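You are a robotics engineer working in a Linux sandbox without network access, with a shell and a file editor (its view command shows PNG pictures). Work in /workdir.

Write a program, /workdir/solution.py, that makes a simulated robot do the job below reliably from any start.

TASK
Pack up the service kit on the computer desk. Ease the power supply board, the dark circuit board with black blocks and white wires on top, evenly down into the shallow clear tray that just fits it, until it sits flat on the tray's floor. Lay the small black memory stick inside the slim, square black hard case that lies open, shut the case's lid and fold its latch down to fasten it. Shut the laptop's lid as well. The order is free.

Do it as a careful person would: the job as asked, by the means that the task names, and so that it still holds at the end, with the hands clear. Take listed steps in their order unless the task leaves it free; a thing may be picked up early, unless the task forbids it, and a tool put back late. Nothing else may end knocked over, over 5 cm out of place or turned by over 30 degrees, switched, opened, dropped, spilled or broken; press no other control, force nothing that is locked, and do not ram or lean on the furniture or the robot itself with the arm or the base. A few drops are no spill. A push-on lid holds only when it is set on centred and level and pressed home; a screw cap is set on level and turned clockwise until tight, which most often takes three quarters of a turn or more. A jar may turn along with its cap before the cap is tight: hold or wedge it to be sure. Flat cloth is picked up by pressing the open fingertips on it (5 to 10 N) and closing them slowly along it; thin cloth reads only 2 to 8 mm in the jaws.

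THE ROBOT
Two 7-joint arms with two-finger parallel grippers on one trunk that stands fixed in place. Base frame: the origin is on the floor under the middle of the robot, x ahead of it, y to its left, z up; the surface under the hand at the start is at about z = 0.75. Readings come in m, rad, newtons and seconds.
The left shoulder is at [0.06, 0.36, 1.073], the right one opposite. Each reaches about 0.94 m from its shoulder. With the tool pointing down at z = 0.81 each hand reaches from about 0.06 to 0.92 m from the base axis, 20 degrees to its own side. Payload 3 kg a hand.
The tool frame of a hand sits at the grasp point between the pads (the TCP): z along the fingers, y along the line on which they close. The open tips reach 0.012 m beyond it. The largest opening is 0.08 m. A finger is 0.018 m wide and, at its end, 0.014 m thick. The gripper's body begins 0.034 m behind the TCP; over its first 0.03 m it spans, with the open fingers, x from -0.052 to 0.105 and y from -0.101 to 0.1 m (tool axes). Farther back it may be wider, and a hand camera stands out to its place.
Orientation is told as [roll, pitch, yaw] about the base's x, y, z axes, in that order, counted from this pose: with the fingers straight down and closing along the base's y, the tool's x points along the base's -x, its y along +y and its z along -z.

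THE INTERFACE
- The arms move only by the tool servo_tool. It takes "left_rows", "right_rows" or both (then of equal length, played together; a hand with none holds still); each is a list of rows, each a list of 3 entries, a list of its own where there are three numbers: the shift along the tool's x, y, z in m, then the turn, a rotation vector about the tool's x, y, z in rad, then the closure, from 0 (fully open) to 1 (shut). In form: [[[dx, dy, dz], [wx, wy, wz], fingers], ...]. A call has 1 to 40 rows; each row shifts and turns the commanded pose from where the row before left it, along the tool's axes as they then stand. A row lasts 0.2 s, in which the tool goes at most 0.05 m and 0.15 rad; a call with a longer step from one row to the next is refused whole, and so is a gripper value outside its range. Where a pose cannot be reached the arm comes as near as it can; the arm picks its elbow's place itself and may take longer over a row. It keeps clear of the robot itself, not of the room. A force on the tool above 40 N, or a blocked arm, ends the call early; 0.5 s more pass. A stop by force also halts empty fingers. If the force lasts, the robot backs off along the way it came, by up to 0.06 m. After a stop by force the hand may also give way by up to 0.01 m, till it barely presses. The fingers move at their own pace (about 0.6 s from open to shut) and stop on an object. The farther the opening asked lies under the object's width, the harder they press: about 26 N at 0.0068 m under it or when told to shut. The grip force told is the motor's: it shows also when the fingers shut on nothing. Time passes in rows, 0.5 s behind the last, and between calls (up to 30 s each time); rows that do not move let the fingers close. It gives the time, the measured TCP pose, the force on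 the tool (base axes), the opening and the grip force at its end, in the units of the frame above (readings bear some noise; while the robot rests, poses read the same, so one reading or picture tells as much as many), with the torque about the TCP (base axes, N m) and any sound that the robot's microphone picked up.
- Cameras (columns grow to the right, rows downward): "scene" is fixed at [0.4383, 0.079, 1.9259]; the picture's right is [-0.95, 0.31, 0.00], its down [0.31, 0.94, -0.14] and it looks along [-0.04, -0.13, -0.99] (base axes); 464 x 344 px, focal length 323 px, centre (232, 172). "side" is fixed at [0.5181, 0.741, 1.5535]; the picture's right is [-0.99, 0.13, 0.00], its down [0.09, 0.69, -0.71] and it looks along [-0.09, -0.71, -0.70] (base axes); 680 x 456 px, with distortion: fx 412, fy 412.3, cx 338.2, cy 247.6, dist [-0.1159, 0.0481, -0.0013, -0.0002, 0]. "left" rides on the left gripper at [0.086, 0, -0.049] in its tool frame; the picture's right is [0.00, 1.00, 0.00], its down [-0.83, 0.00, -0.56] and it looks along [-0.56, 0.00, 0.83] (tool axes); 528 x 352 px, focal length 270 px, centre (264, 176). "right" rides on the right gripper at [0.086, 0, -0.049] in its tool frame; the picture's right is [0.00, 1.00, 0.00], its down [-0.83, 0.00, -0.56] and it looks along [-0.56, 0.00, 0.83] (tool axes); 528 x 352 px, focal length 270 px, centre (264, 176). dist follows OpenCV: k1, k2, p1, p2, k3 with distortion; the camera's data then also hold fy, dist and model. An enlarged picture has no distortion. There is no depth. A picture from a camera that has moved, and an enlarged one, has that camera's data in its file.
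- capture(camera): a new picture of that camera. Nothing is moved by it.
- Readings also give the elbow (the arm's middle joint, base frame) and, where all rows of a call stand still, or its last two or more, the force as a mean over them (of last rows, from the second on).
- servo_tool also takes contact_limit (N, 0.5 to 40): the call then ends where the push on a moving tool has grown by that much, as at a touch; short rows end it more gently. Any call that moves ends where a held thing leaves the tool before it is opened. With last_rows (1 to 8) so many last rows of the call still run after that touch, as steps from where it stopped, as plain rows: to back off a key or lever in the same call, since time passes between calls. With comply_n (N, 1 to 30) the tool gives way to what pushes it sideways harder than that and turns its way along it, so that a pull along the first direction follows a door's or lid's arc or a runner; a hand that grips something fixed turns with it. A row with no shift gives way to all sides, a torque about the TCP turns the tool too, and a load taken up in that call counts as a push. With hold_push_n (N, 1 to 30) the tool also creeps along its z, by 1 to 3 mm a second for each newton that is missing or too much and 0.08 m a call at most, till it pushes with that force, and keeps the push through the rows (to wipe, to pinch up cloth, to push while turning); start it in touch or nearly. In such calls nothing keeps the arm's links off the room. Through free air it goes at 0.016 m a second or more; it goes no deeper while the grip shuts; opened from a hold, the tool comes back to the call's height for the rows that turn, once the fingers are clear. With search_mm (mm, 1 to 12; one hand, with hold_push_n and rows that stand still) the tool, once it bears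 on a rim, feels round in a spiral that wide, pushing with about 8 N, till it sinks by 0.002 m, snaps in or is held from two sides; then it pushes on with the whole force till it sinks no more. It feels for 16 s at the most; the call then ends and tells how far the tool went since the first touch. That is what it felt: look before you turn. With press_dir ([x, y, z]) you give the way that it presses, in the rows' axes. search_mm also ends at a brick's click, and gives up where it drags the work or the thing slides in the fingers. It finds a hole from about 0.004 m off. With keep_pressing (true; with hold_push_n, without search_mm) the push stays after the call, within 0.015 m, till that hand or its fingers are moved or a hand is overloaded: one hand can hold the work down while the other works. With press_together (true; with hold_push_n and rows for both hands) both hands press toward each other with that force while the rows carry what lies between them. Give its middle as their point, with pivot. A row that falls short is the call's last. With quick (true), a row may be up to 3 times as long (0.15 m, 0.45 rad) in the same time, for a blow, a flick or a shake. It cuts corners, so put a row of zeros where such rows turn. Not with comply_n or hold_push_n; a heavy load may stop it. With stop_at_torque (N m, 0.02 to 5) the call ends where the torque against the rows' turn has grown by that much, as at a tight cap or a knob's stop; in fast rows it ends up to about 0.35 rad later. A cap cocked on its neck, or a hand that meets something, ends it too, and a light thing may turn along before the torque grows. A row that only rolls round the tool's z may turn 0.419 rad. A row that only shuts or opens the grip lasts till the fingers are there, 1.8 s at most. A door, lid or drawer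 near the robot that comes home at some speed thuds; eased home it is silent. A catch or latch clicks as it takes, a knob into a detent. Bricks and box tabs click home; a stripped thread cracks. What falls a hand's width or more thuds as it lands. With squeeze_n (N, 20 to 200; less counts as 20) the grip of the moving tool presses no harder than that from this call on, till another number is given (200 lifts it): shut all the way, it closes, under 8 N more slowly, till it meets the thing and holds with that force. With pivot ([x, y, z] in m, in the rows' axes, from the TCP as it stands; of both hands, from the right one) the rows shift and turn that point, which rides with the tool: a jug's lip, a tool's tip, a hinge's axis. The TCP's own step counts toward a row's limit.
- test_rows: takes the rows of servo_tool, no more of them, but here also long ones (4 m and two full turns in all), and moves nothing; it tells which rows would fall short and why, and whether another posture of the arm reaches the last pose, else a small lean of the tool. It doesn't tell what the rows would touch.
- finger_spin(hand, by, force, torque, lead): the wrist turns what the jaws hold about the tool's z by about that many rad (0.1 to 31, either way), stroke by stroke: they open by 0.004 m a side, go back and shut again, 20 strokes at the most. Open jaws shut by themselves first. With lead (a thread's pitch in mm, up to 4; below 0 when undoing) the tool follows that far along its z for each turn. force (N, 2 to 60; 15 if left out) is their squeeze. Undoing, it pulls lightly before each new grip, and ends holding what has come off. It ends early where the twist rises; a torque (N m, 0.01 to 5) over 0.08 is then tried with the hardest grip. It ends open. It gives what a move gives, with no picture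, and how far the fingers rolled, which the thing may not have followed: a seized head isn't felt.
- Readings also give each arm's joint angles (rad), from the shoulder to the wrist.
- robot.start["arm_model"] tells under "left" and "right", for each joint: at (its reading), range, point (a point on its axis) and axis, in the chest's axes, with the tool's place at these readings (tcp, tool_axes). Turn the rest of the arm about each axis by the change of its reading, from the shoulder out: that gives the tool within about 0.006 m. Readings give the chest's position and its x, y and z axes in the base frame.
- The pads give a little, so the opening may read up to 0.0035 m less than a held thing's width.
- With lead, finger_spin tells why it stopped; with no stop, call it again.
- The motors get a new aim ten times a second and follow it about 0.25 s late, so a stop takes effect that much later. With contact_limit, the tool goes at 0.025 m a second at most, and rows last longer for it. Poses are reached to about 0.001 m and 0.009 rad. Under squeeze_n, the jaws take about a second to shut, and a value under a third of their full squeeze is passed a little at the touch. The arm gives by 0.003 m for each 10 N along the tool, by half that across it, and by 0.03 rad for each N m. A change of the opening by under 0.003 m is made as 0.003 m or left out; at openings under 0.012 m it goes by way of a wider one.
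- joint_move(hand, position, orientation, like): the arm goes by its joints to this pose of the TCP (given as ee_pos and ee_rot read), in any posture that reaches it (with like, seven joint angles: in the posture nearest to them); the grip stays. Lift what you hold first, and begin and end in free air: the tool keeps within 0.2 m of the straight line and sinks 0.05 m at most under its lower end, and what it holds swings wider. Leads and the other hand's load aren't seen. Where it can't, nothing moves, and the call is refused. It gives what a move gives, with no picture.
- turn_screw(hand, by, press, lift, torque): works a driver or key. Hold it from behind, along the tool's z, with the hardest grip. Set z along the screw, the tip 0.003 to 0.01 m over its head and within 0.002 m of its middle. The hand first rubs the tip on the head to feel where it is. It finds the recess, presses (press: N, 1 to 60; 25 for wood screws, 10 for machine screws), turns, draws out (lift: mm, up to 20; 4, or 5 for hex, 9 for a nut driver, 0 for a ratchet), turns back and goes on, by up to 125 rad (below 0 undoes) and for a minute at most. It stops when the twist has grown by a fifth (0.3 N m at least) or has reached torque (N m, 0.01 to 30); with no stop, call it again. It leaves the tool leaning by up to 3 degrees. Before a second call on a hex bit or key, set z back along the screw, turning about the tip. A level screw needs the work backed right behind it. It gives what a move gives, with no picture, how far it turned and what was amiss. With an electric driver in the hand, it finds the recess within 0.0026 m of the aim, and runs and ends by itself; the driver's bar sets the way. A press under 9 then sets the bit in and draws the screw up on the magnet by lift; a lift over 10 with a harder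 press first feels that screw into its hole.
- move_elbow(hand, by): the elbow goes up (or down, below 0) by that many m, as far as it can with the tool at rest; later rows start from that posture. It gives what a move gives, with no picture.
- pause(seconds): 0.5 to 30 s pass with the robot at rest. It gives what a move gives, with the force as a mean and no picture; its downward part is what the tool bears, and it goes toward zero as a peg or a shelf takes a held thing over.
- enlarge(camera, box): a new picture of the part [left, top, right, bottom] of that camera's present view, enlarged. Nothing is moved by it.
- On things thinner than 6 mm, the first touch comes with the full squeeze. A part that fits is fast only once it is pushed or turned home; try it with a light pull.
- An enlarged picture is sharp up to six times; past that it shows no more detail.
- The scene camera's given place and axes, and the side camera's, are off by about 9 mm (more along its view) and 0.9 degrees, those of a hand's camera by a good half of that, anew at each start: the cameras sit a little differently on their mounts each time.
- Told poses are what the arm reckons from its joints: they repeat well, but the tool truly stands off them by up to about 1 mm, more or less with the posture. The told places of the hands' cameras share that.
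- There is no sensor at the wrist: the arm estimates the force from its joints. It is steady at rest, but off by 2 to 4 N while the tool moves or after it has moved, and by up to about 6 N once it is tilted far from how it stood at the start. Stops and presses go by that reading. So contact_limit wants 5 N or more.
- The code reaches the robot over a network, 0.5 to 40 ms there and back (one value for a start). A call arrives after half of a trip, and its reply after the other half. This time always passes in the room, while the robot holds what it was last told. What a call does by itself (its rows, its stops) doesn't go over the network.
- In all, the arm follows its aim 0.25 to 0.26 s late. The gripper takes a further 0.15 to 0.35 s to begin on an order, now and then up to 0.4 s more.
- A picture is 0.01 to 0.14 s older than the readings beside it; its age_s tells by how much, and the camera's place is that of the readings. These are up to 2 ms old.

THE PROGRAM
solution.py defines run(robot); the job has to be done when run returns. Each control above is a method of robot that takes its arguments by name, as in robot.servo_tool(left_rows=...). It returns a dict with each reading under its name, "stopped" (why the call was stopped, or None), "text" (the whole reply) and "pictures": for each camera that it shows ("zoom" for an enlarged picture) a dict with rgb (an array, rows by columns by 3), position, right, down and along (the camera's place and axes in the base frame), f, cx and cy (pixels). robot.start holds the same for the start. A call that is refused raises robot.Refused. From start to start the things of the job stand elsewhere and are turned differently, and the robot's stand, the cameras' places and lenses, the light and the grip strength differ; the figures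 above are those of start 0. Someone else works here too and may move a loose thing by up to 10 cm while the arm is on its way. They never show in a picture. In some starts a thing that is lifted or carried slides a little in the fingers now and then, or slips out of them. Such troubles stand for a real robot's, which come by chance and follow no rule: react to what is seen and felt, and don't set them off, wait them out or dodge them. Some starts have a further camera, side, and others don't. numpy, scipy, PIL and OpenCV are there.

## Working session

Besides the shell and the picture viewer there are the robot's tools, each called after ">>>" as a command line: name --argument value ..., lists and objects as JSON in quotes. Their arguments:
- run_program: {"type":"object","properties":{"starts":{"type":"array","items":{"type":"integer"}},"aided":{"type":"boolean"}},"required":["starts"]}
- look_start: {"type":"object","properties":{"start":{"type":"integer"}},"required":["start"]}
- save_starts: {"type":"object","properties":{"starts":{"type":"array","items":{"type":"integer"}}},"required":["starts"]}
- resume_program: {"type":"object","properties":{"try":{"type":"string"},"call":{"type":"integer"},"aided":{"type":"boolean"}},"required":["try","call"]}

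Start 0 reads:
t: 0.0
left_ee_pos: [0.3343, 0.0304, 1.1608]
left_ee_rot: [0.0, 0.0, 0.0]
left_ft_force: [0.0, 0.0, 0.0]
left_torque: [0.0, 0.0, 0.0]
left_width: 0.08
left_finger_force: 0.0
left_joint angles: [0.698, -0.417, 0.152, 2.264, 0.065, 1.29, 0.82]
left_elbow: [0.0111, 0.3851, 1.3949]
right_ee_pos: [0.4645, -0.3268, 1.2152]
right_ee_rot: [0.0, 0.0, 0.0]
right_ft_force: [0.0, 0.0, 0.0]
right_torque: [0.0, 0.0, 0.0]
right_width: 0.08
right_finger_force: 0.1
right_joint angles: [-0.019, -0.485, 0.079, 2.187, 0.037, 1.44, 0.047]
right_elbow: [-0.0151, -0.3521, 1.3912]
chest position: [-0.0001, -0.0001, 1.0731]
chest axes: [[1.0, 0.0, 0.0], [0.0, 1.0, 0.0], [0.0, 0.0, 1.0]]
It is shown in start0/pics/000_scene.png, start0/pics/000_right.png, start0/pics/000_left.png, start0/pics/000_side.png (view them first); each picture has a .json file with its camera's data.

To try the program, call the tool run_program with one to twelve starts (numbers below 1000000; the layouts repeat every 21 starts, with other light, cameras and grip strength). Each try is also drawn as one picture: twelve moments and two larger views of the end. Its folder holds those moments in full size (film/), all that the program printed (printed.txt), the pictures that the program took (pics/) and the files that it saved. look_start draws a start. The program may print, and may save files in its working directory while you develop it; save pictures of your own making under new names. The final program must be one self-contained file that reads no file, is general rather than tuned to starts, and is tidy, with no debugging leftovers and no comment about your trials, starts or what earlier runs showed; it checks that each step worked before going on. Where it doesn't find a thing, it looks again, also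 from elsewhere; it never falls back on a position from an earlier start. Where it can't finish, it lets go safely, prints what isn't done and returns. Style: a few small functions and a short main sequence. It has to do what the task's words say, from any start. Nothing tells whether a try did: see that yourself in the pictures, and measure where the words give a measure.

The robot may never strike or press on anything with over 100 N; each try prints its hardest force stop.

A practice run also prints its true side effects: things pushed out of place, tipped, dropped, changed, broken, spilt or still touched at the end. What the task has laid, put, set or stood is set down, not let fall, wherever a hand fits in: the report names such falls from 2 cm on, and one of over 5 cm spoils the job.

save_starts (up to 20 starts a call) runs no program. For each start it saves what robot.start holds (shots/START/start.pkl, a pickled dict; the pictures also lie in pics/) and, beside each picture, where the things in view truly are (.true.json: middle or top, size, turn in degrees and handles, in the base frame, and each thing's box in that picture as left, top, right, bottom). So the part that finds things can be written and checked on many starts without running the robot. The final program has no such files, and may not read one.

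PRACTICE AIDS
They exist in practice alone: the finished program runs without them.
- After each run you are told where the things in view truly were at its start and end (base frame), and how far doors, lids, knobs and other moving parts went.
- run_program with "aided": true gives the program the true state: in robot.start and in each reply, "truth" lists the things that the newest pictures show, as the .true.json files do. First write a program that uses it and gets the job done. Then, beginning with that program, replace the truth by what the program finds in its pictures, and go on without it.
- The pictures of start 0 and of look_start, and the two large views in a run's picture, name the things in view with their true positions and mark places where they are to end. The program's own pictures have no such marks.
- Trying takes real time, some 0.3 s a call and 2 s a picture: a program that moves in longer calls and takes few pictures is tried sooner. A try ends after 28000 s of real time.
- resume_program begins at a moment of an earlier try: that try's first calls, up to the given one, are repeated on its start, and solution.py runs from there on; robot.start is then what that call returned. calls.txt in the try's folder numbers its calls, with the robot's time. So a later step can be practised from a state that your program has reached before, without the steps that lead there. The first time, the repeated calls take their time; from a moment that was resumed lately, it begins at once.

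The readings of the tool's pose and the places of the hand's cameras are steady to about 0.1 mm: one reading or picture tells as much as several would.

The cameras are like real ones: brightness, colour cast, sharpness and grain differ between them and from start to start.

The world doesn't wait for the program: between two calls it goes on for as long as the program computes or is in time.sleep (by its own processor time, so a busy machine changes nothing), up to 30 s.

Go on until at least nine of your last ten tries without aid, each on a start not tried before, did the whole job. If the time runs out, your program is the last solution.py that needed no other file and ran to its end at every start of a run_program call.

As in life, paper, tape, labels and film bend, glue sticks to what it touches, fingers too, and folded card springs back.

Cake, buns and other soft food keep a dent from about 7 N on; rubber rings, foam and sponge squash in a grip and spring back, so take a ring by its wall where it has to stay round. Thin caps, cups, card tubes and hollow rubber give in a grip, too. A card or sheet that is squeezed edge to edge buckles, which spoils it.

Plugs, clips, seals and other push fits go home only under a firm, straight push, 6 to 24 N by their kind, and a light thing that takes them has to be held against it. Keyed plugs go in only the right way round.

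```bash
cd /workdir; ls -laR . | head -50; cat start0/pics/*.json; nproc; free -g; python3 -c "import cv2, scipy, numpy; print(cv2.__version__, scipy.__version__, numpy.__version__)"
```

```text
.:
total 16
drwxr-xr-x  4 agent agent 4096 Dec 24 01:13 .
drwxr-xr-x 22 root  root  4096 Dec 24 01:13 ..
drwxr-xr-x  2 agent agent 4096 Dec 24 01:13 pics
drwxr-xr-x  3 agent agent 4096 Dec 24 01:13 start0

./pics:
total 8
drwxr-xr-x 2 agent agent 4096 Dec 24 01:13 .
drwxr-xr-x 4 agent agent 4096 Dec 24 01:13 ..

./start0:
total 12
drwxr-xr-x 3 agent agent 4096 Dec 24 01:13 .
drwxr-xr-x 4 agent agent 4096 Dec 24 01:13 ..
drwxr-xr-x 2 agent agent 4096 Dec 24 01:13 pics

./start0/pics:
total 1184
drwxr-xr-x 2 agent agent   4096 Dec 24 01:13 .
drwxr-xr-x 3 agent agent   4096 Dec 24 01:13 ..
-rw-r--r-- 1 agent agent    195 Jan  1  1970 000_left.json
-rw-r--r-- 1 agent agent 255824 Jan  1  1970 000_left.png
-rw-r--r-- 1 agent agent    195 Jan  1  1970 000_right.json
-rw-r--r-- 1 agent agent 244711 Jan  1  1970 000_right.png
-rw-r--r-- 1 agent agent    196 Jan  1  1970 000_scene.json
-rw-r--r-- 1 agent agent 238979 Jan  1  1970 000_scene.png
-rw-r--r-- 1 agent agent    275 Jan  1  1970 000_side.json
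-rw-r--r-- 1 agent agent 439689 Jan  1  1970 000_side.png
{"position": [0.2493, 0.0302, 1.2102], "right": [0.0002, 1.0, -0.001], "down": [0.8282, 0.0004, 0.5604], "along": [0.5604, -0.0009, -0.8282], "f": 269.8, "cx": 264.0, "cy": 176.0, "age_s": 0.037}{"position": [0.3799, -0.3268, 1.2638], "right": [-0.0, 1.0, -0.0006], "down": [0.8281, 0.0004, 0.5605], "along": [0.5605, -0.0005, -0.8281], "f": 269.8, "cx": 264.0, "cy": 176.0, "age_s": 0.029}{"position": [0.4383, 0.079, 1.9259], "right": [-0.9514, 0.308, 0.0], "down": [0.3051, 0.9424, -0.1375], "along": [-0.0424, -0.1308, -0.9905], "f": 322.7, "cx": 232.0, "cy": 172.0, "age_s": 0.111}{"position": [0.5181, 0.741, 1.5535], "right": [-0.9916, 0.129, 0.0], "down": [0.0903, 0.694, -0.7143], "along": [-0.0922, -0.7083, -0.6998], "f": 412.0, "cx": 338.2, "cy": 247.6, "fy": 412.3, "dist": [-0.1159, 0.0481, -0.0013, -0.0002, 0], "model": "radial", "age_s": 0.108}2
               total        used        free      shared  buff/cache   available
Mem:               3           0           3           0           0           3
Swap:              0           0           0
4.12.0 1.16.1 2.3.5
```

View /workdir/start0/pics/000_scene.png

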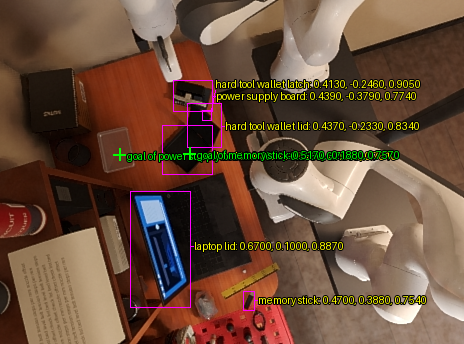

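View /workdir/start0/pics/000_side.png

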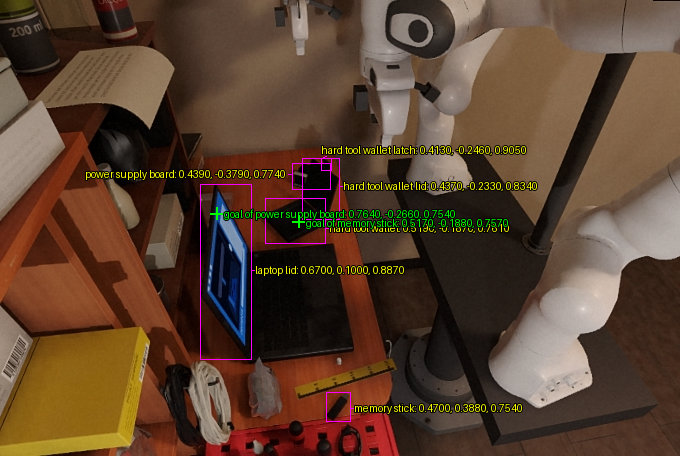

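View /workdir/start0/pics/000_left.png

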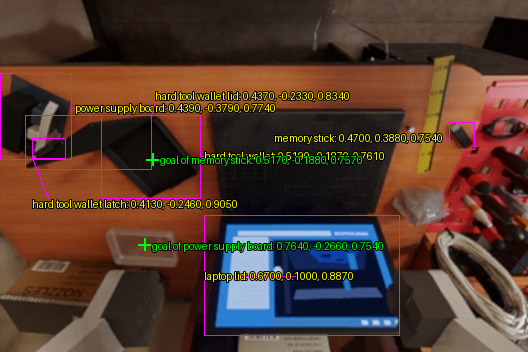

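View /workdir/start0/pics/000_right.png

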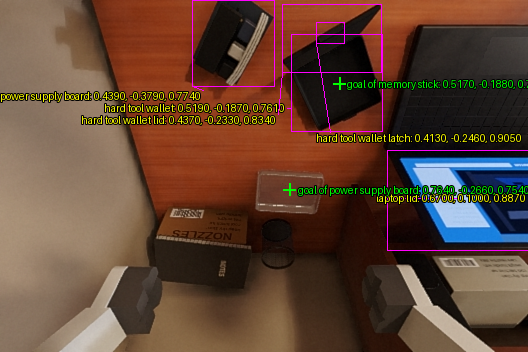

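>>> save_starts --starts '[0,1,2,3,4,5,6,7,8,9,10,11,12,13,14,15,16,17,18,19]'

```text
shots/0: start.pkl, pics/000_scene.true.json, pics/000_right.true.json, pics/000_left.true.json, pics/000_side.true.json
shots/1: start.pkl, pics/000_scene.true.json, pics/000_right.true.json, pics/000_left.true.json, pics/000_side.true.json
shots/2: start.pkl, pics/000_scene.true.json, pics/000_right.true.json, pics/000_left.true.json, pics/000_side.true.json
shots/3: start.pkl, pics/000_scene.true.json, pics/000_right.true.json, pics/000_left.true.json, pics/000_side.true.json
shots/4: start.pkl, pics/000_scene.true.json, pics/000_right.true.json, pics/000_left.true.json, pics/000_side.true.json
shots/5: start.pkl, pics/000_scene.true.json, pics/000_right.true.json, pics/000_left.true.json, pics/000_side.true.json
shots/6: start.pkl, pics/000_scene.true.json, pics/000_right.true.json, pics/000_left.true.json, pics/000_side.true.json
shots/7: start.pkl, pics/000_scene.true.json, pics/000_right.true.json, pics/000_left.true.json, pics/000_side.true.json
shots/8: start.pkl, pics/000_scene.true.json, pics/000_right.true.json, pics/000_left.true.json, pics/000_side.true.json
shots/9: start.pkl, pics/000_scene.true.json, pics/000_right.true.json, pics/000_left.true.json, pics/000_side.true.json
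shots/10: start.pkl, pics/000_scene.true.json, pics/000_right.true.json, pics/000_left.true.json, pics/000_side.true.json
shots/11: start.pkl, pics/000_scene.true.json, pics/000_right.true.json, pics/000_left.true.json, pics/000_side.true.json
shots/12: start.pkl, pics/000_scene.true.json, pics/000_right.true.json, pics/000_left.true.json, pics/000_side.true.json
shots/13: start.pkl, pics/000_scene.true.json, pics/000_right.true.json, pics/000_left.true.json, pics/000_side.true.json
shots/14: start.pkl, pics/000_scene.true.json, pics/000_right.true.json, pics/000_left.true.json, pics/000_side.true.json
shots/15: start.pkl, pics/000_scene.true.json, pics/000_right.true.json, pics/000_left.true.json, pics/000_side.true.json
shots/16: start.pkl, pics/000_scene.true.json, pics/000_right.true.json, pics/000_left.true.json, pics/000_side.true.json
shots/17: start.pkl, pics/000_scene.true.json, pics/000_right.true.json, pics/000_left.true.json, pics/000_side.true.json
shots/18: start.pkl, pics/000_scene.true.json, pics/000_right.true.json, pics/000_left.true.json, pics/000_side.true.json
shots/19: start.pkl, pics/000_scene.true.json, pics/000_right.true.json, pics/000_left.true.json, pics/000_side.true.json
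```

>>> save_starts --starts '[20]'

```text
shots/20: start.pkl, pics/000_scene.true.json, pics/000_right.true.json, pics/000_left.true.json, pics/000_side.true.json
```

```bash
cd /workdir; ls -la shots/0 shots/0/pics; for c in scene right left side; do echo $c; python3 -m json.tool --compact shots/0/pics/000_$c.true.json; done; python3 -c "
import pickle
d=pickle.load(open('shots/0/start.pkl','rb'))
for k,v in d.items():
    if k=='pictures':
        for c,p in v.items(): print(c,{a:(b if a!='rgb' else b.shape) for a,b in p.items()})
    else: print(k,v)
"; pip list 2>/dev/null
```

```text
shots/0:
total 2484
drwxr-xr-x  3 agent agent    4096 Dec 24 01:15 .
drwxr-xr-x 23 agent agent    4096 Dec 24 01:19 ..
drwxr-xr-x  2 agent agent    4096 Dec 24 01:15 pics
-rw-r--r--  1 agent agent 2529300 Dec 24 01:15 start.pkl

shots/0/pics:
total 1212
drwxr-xr-x 2 agent agent   4096 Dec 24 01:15 .
drwxr-xr-x 3 agent agent   4096 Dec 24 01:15 ..
-rw-r--r-- 1 agent agent    195 Jan  1  1970 000_left.json
-rw-r--r-- 1 agent agent 253860 Jan  1  1970 000_left.png
-rw-r--r-- 1 agent agent   1376 Jan  1  1970 000_left.true.json
-rw-r--r-- 1 agent agent    195 Jan  1  1970 000_right.json
-rw-r--r-- 1 agent agent 246575 Jan  1  1970 000_right.png
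-rw-r--r-- 1 agent agent   1345 Jan  1  1970 000_right.true.json
-rw-r--r-- 1 agent agent    196 Jan  1  1970 000_scene.json
-rw-r--r-- 1 agent agent 237915 Jan  1  1970 000_scene.png
-rw-r--r-- 1 agent agent   1382 Jan  1  1970 000_scene.true.json
-rw-r--r-- 1 agent agent    275 Jan  1  1970 000_side.json
-rw-r--r-- 1 agent agent 451569 Jan  1  1970 000_side.png
-rw-r--r-- 1 agent agent   1383 Jan  1  1970 000_side.true.json
scene
{"time_s":0.0,"things":[{"name":"power supply board","centre":[0.439,-0.379,0.774],"size":[0.13,0.09,0.048],"yaw":148.0,"tilt":0,"foot_top_z":[0.75,0.798],"box":[173,80,212,111]},{"name":"parts tray","top":[0.764,-0.266,0.754],"size":[0.144,0.104],"yaw":86.0},{"name":"memory stick","centre":[0.47,0.388,0.754],"size":[0.018,0.062,0.009],"yaw":137.0,"tilt":0,"foot_top_z":[0.75,0.759],"box":[243,291,254,310]},{"name":"hard tool wallet","centre":[0.519,-0.187,0.761],"size":[0.13,0.136,0.022],"yaw":119.0,"tilt":0,"foot_top_z":[0.75,0.772],"box":[162,125,212,174]},{"name":"hard tool wallet lid","centre":[0.437,-0.233,0.834],"handles":[[0.398,-0.208,0.896]],"moves":"turns","axis":[0.49,-0.87,0.0],"pivot":[0.459,-0.22,0.773],"now":110.0,"shut_open":[0.0,110.0],"box":[187,103,221,147]},{"name":"hard tool wallet latch","centre":[0.413,-0.246,0.905],"handles":[[0.41,-0.247,0.913]],"moves":"turns","axis":[0.49,-0.87,0.0],"pivot":[0.417,-0.244,0.898],"now":80.0,"shut_open":[0.0,80.0],"box":[202,110,211,120]},{"name":"laptop lid","centre":[0.67,0.1,0.887],"handles":[[0.691,0.1,0.995]],"moves":"turns","axis":[0.0,1.0,0.0],"pivot":[0.649,0.1,0.775],"now":101.0,"shut_open":[0.0,125.0],"box":[130,191,190,307]}]}
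right
{"time_s":0.0,"things":[{"name":"power supply board","centre":[0.439,-0.379,0.774],"size":[0.13,0.09,0.048],"yaw":148.0,"tilt":0,"foot_top_z":[0.75,0.798],"box":[192,0,274,86]},{"name":"parts tray","top":[0.764,-0.266,0.754],"size":[0.144,0.104],"yaw":86.0},{"name":"memory stick","centre":[0.47,0.388,0.754],"size":[0.018,0.062,0.009],"yaw":137.0,"tilt":0,"foot_top_z":[0.75,0.759]},{"name":"hard tool wallet","centre":[0.519,-0.187,0.761],"size":[0.13,0.136,0.022],"yaw":119.0,"tilt":0,"foot_top_z":[0.75,0.772],"box":[291,34,382,131]},{"name":"hard tool wallet lid","centre":[0.437,-0.233,0.834],"handles":[[0.398,-0.208,0.896]],"moves":"turns","axis":[0.49,-0.87,0.0],"pivot":[0.459,-0.22,0.773],"now":110.0,"shut_open":[0.0,110.0],"box":[282,4,381,72]},{"name":"hard tool wallet latch","centre":[0.413,-0.246,0.905],"handles":[[0.41,-0.247,0.913]],"moves":"turns","axis":[0.49,-0.87,0.0],"pivot":[0.417,-0.244,0.898],"now":80.0,"shut_open":[0.0,80.0],"box":[316,22,344,43]},{"name":"laptop lid","centre":[0.67,0.1,0.887],"handles":[[0.691,0.1,0.995]],"moves":"turns","axis":[0.0,1.0,0.0],"pivot":[0.649,0.1,0.775],"now":101.0,"shut_open":[0.0,125.0],"box":[387,150,528,250]}]}
left
{"time_s":0.0,"things":[{"name":"power supply board","centre":[0.439,-0.379,0.774],"size":[0.13,0.09,0.048],"yaw":148.0,"tilt":0,"foot_top_z":[0.75,0.798],"box":[0,73,71,159]},{"name":"parts tray","top":[0.764,-0.266,0.754],"size":[0.144,0.104],"yaw":86.0},{"name":"memory stick","centre":[0.47,0.388,0.754],"size":[0.018,0.062,0.009],"yaw":137.0,"tilt":0,"foot_top_z":[0.75,0.759],"box":[449,122,474,149]},{"name":"hard tool wallet","centre":[0.519,-0.187,0.761],"size":[0.13,0.136,0.022],"yaw":119.0,"tilt":0,"foot_top_z":[0.75,0.772],"box":[101,115,200,198]},{"name":"hard tool wallet lid","centre":[0.437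,-0.233,0.834],"handles":[[0.398,-0.208,0.896]],"moves":"turns","axis":[0.49,-0.87,0.0],"pivot":[0.459,-0.22,0.773],"now":110.0,"shut_open":[0.0,110.0],"box":[25,115,151,169]},{"name":"hard tool wallet latch","centre":[0.413,-0.246,0.905],"handles":[[0.41,-0.247,0.913]],"moves":"turns","axis":[0.49,-0.87,0.0],"pivot":[0.417,-0.244,0.898],"now":80.0,"shut_open":[0.0,80.0],"box":[32,138,65,158]},{"name":"laptop lid","centre":[0.67,0.1,0.887],"handles":[[0.691,0.1,0.995]],"moves":"turns","axis":[0.0,1.0,0.0],"pivot":[0.649,0.1,0.775],"now":101.0,"shut_open":[0.0,125.0],"box":[204,215,399,335]}]}
side
{"time_s":0.0,"things":[{"name":"power supply board","centre":[0.439,-0.379,0.774],"size":[0.13,0.09,0.048],"yaw":148.0,"tilt":0,"foot_top_z":[0.75,0.798],"box":[292,163,330,189]},{"name":"parts tray","top":[0.764,-0.266,0.754],"size":[0.144,0.104],"yaw":86.0},{"name":"memory stick","centre":[0.47,0.388,0.754],"size":[0.018,0.062,0.009],"yaw":137.0,"tilt":0,"foot_top_z":[0.75,0.759],"box":[326,392,350,421]},{"name":"hard tool wallet","centre":[0.519,-0.187,0.761],"size":[0.13,0.136,0.022],"yaw":119.0,"tilt":0,"foot_top_z":[0.75,0.772],"box":[265,198,325,243]},{"name":"hard tool wallet lid","centre":[0.437,-0.233,0.834],"handles":[[0.398,-0.208,0.896]],"moves":"turns","axis":[0.49,-0.87,0.0],"pivot":[0.459,-0.22,0.773],"now":110.0,"shut_open":[0.0,110.0],"box":[302,158,339,219]},{"name":"hard tool wallet latch","centre":[0.413,-0.246,0.905],"handles":[[0.41,-0.247,0.913]],"moves":"turns","axis":[0.49,-0.87,0.0],"pivot":[0.417,-0.244,0.898],"now":80.0,"shut_open":[0.0,80.0],"box":[321,158,331,170]},{"name":"laptop lid","centre":[0.67,0.1,0.887],"handles":[[0.691,0.1,0.995]],"moves":"turns","axis":[0.0,1.0,0.0],"pivot":[0.649,0.1,0.775],"now":101.0,"shut_open":[0.0,125.0],"box":[200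,184,251,359]}]}
stopped None
text t: 0.0
left_ee_pos: [0.3343, 0.0304, 1.1608]
left_ee_rot: [0.0, 0.0, 0.0]
left_ft_force: [0.0, 0.0, 0.0]
left_torque: [0.0, 0.0, 0.0]
left_width: 0.08
left_finger_force: 0.0
left_joint angles: [0.698, -0.417, 0.152, 2.264, 0.065, 1.29, 0.82]
left_elbow: [0.0111, 0.3851, 1.3949]
right_ee_pos: [0.4645, -0.3268, 1.2152]
right_ee_rot: [0.0, 0.0, 0.0]
right_ft_force: [0.0, 0.0, 0.0]
right_torque: [0.0, 0.0, 0.0]
right_width: 0.08
right_finger_force: 0.1
right_joint angles: [-0.019, -0.485, 0.079, 2.187, 0.037, 1.44, 0.047]
right_elbow: [-0.0151, -0.3521, 1.3912]
chest position: [-0.0001, -0.0001, 1.0731]
chest axes: [[1.0, 0.0, 0.0], [0.0, 1.0, 0.0], [0.0, 0.0, 1.0]]
t 0.0
left_ee_pos [0.3343, 0.0304, 1.1608]
left_ee_rot [0.0, 0.0, 0.0]
left_ft_force [0.0, 0.0, 0.0]
left_torque [0.0, 0.0, 0.0]
left_width 0.08
left_finger_force 0.0
left_joint angles [0.698, -0.417, 0.152, 2.264, 0.065, 1.29, 0.82]
left_elbow [0.0111, 0.3851, 1.3949]
right_ee_pos [0.4645, -0.3268, 1.2152]
right_ee_rot [0.0, 0.0, 0.0]
right_ft_force [0.0, 0.0, 0.0]
right_torque [0.0, 0.0, 0.0]
right_width 0.08
right_finger_force 0.1
right_joint angles [-0.019, -0.485, 0.079, 2.187, 0.037, 1.44, 0.047]
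right_elbow [-0.0151, -0.3521, 1.3912]
chest position [-0.0001, -0.0001, 1.0731]
chest axes [[1.0, 0.0, 0.0], [0.0, 1.0, 0.0], [0.0, 0.0, 1.0]]
scene {'position': array([0.4383, 0.079 , 1.9259]), 'right': array([-0.9514,  0.308 ,  0.    ]), 'down': array([ 0.3051,  0.9424, -0.1375]), 'along': array([-0.0424, -0.1308, -0.9905]), 'f': 322.7, 'cx': 232.0, 'cy': 172.0, 'age_s': 0.111, 'rgb': (344, 464, 3)}
right {'position': array([ 0.3799, -0.3268,  1.2638]), 'right': array([-0.e+00,  1.e+00, -6.e-04]), 'down': array([8.281e-01, 4.000e-04, 5.605e-01]), 'along': array([ 5.605e-01, -5.000e-04, -8.281e-01]), 'f': 269.8, 'cx': 264.0, 'cy': 176.0, 'age_s': 0.029, 'rgb': (352, 528, 3)}
left {'position': array([0.2493, 0.0302, 1.2102]), 'right': array([ 2.e-04,  1.e+00, -1.e-03]), 'down': array([8.282e-01, 4.000e-04, 5.604e-01]), 'along': array([ 0.5604, -0.0009, -0.8282]), 'f': 269.8, 'cx': 264.0, 'cy': 176.0, 'age_s': 0.037, 'rgb': (352, 528, 3)}
side {'position': array([0.5181, 0.741 , 1.5535]), 'right': array([-0.9916,  0.129 ,  0.    ]), 'down': array([ 0.0903,  0.694 , -0.7143]), 'along': array([-0.0922, -0.7083, -0.6998]), 'f': 412.0, 'cx': 338.2, 'cy': 247.6, 'fy': 412.3, 'dist': array([-0.1159,  0.0481, -0.0013, -0.0002,  0.    ]), 'model': 'radial', 'age_s': 0.108, 'rgb': (456, 680, 3)}
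arm_model {'left': {'at': [0.69848, -0.41713, 0.15237, 2.26456, 0.06423, 1.29015, 0.81978], 'range': [[-2.86234, 2.86234], [-1.72788, 1.72788], [-2.86234, 2.86234], [0.10472, 3.03687], [-2.86234, 2.86234], [-0.57596, 3.12414], [-3.64774, 2.07694]], 'point': [[0.06, 0.36, 0.0], [0.06, 0.36, 0.0], [-0.038, 0.4423, 0.2889], [0.011, 0.3848, 0.3219], [0.2744, 0.0947, 0.2948], [0.2744, 0.0947, 0.2948], [0.3344, 0.0303, 0.1878]], 'axis': [[0.0, 0.0, -1.0], [0.643, 0.7658, 0.0], [0.3103, -0.2605, -0.9143], [0.7419, 0.6677, 0.0615], [-0.6554, 0.7027, 0.2767], [0.7312, 0.6821, -0.0003], [0.0, 0.0004, 1.0]], 'slides': [False, False, False, False, False, False, False], 'tcp': [0.3344, 0.0303, 0.0878], 'tool_axes': [[-1.0, 0.0004, 0.0], [0.0004, 1.0, -0.0004], [0.0, -0.0004, -1.0]]}, 'right': {'at': [-0.01902, -0.48538, 0.07941, 2.18637, 0.03752, 1.4392, 0.0466], 'range': [[-2.86234, 2.86234], [-1.72788, 1.72788], [-2.86234, 2.86234], [0.10472, 3.03687], [-2.86234, 2.86234], [-0.57596, 3.12414], [-3.64774, 2.07694]], 'point': [[0.06, -0.36, 0.0], [0.06, -0.36, 0.0], [-0.0874, -0.3572, 0.2795], [-0.0145, -0.352, 0.3179], [0.3764, -0.3308, 0.3493], [0.3764, -0.3308, 0.3493], [0.4643, -0.3268, 0.2423]], 'axis': [[0.0, 0.0, 1.0], [0.0191, 0.9998, 0.0], [-0.4664, 0.0089, 0.8845], [-0.0511, 0.998, -0.037], [0.9903, 0.0459, -0.1311], [-0.0463, 0.9989, 0.0002], [0.0002, 0.0002, -1.0]], 'slides': [False, False, False, False, False, False, False], 'tcp': [0.4644, -0.3267, 0.1423], 'tool_axes': [[-1.0, 0.0004, -0.0002], [0.0004, 1.0, 0.0002], [0.0002, 0.0002, -1.0]]}}
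```

```bash
cd /workdir; cat > tab.py <<'E'
import json,pickle,os,glob
for s in range(21):
    T={}
    for f in glob.glob(f'shots/{s}/pics/*.true.json'):
        for t in json.load(open(f))['things']: T[t['name']]=t
    d=pickle.load(open(f'shots/{s}/start.pkl','rb'))
    print('==',s,'side' in d, d['left_ee_pos'],d['left_ee_rot'],d['right_ee_pos'],d['right_ee_rot'],d['chest position'], d['scene']['position'],d['scene']['rgb'].shape,d['left']['rgb'].shape,d['left']['f'],d['right']['f'])
    for n,t in T.items():
        t=dict(t); t.pop('box',None); t.pop('name'); t.pop('moves',None); t.pop('tilt',None)
        print('  ',n[-10:],*t.values())
E
python3 tab.py; python3 -c "
import sys,pkgutil; print(sys.version); print([m.name for m in pkgutil.iter_modules() if 'site' in str(m.module_finder) or 'dist' in str(m.module_finder)])"; which gcc g++ cc
```

```text
3.13.15 (main, Aug  5 2026, 12:25:43) [GCC 15.3.0]
['OpenGL', 'PIL', 'absl', 'etils', 'fsspec', 'glfw', 'importlib_resources', 'mujoco', 'numpy', 'scipy', 'typing_extensions', 'zipp']Traceback (most recent call last):
  File "/workdir/tab.py", line 7, in <module>
    print('==',s,'side' in d, d['left_ee_pos'],d['left_ee_rot'],d['right_ee_pos'],d['right_ee_rot'],d['chest position'], d['scene']['position'],d['scene']['rgb'].shape,d['left']['rgb'].shape,d['left']['f'],d['right']['f'])
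                                                                                                                         ~^^^^^^^^^
KeyError: 'scene'
which: no gcc in (/usr/local/sbin:/usr/local/bin:/usr/sbin:/usr/bin:/sbin:/bin)
which: no g++ in (/usr/local/sbin:/usr/local/bin:/usr/sbin:/usr/bin:/sbin:/bin)
which: no cc in (/usr/local/sbin:/usr/local/bin:/usr/sbin:/usr/bin:/sbin:/bin)
```

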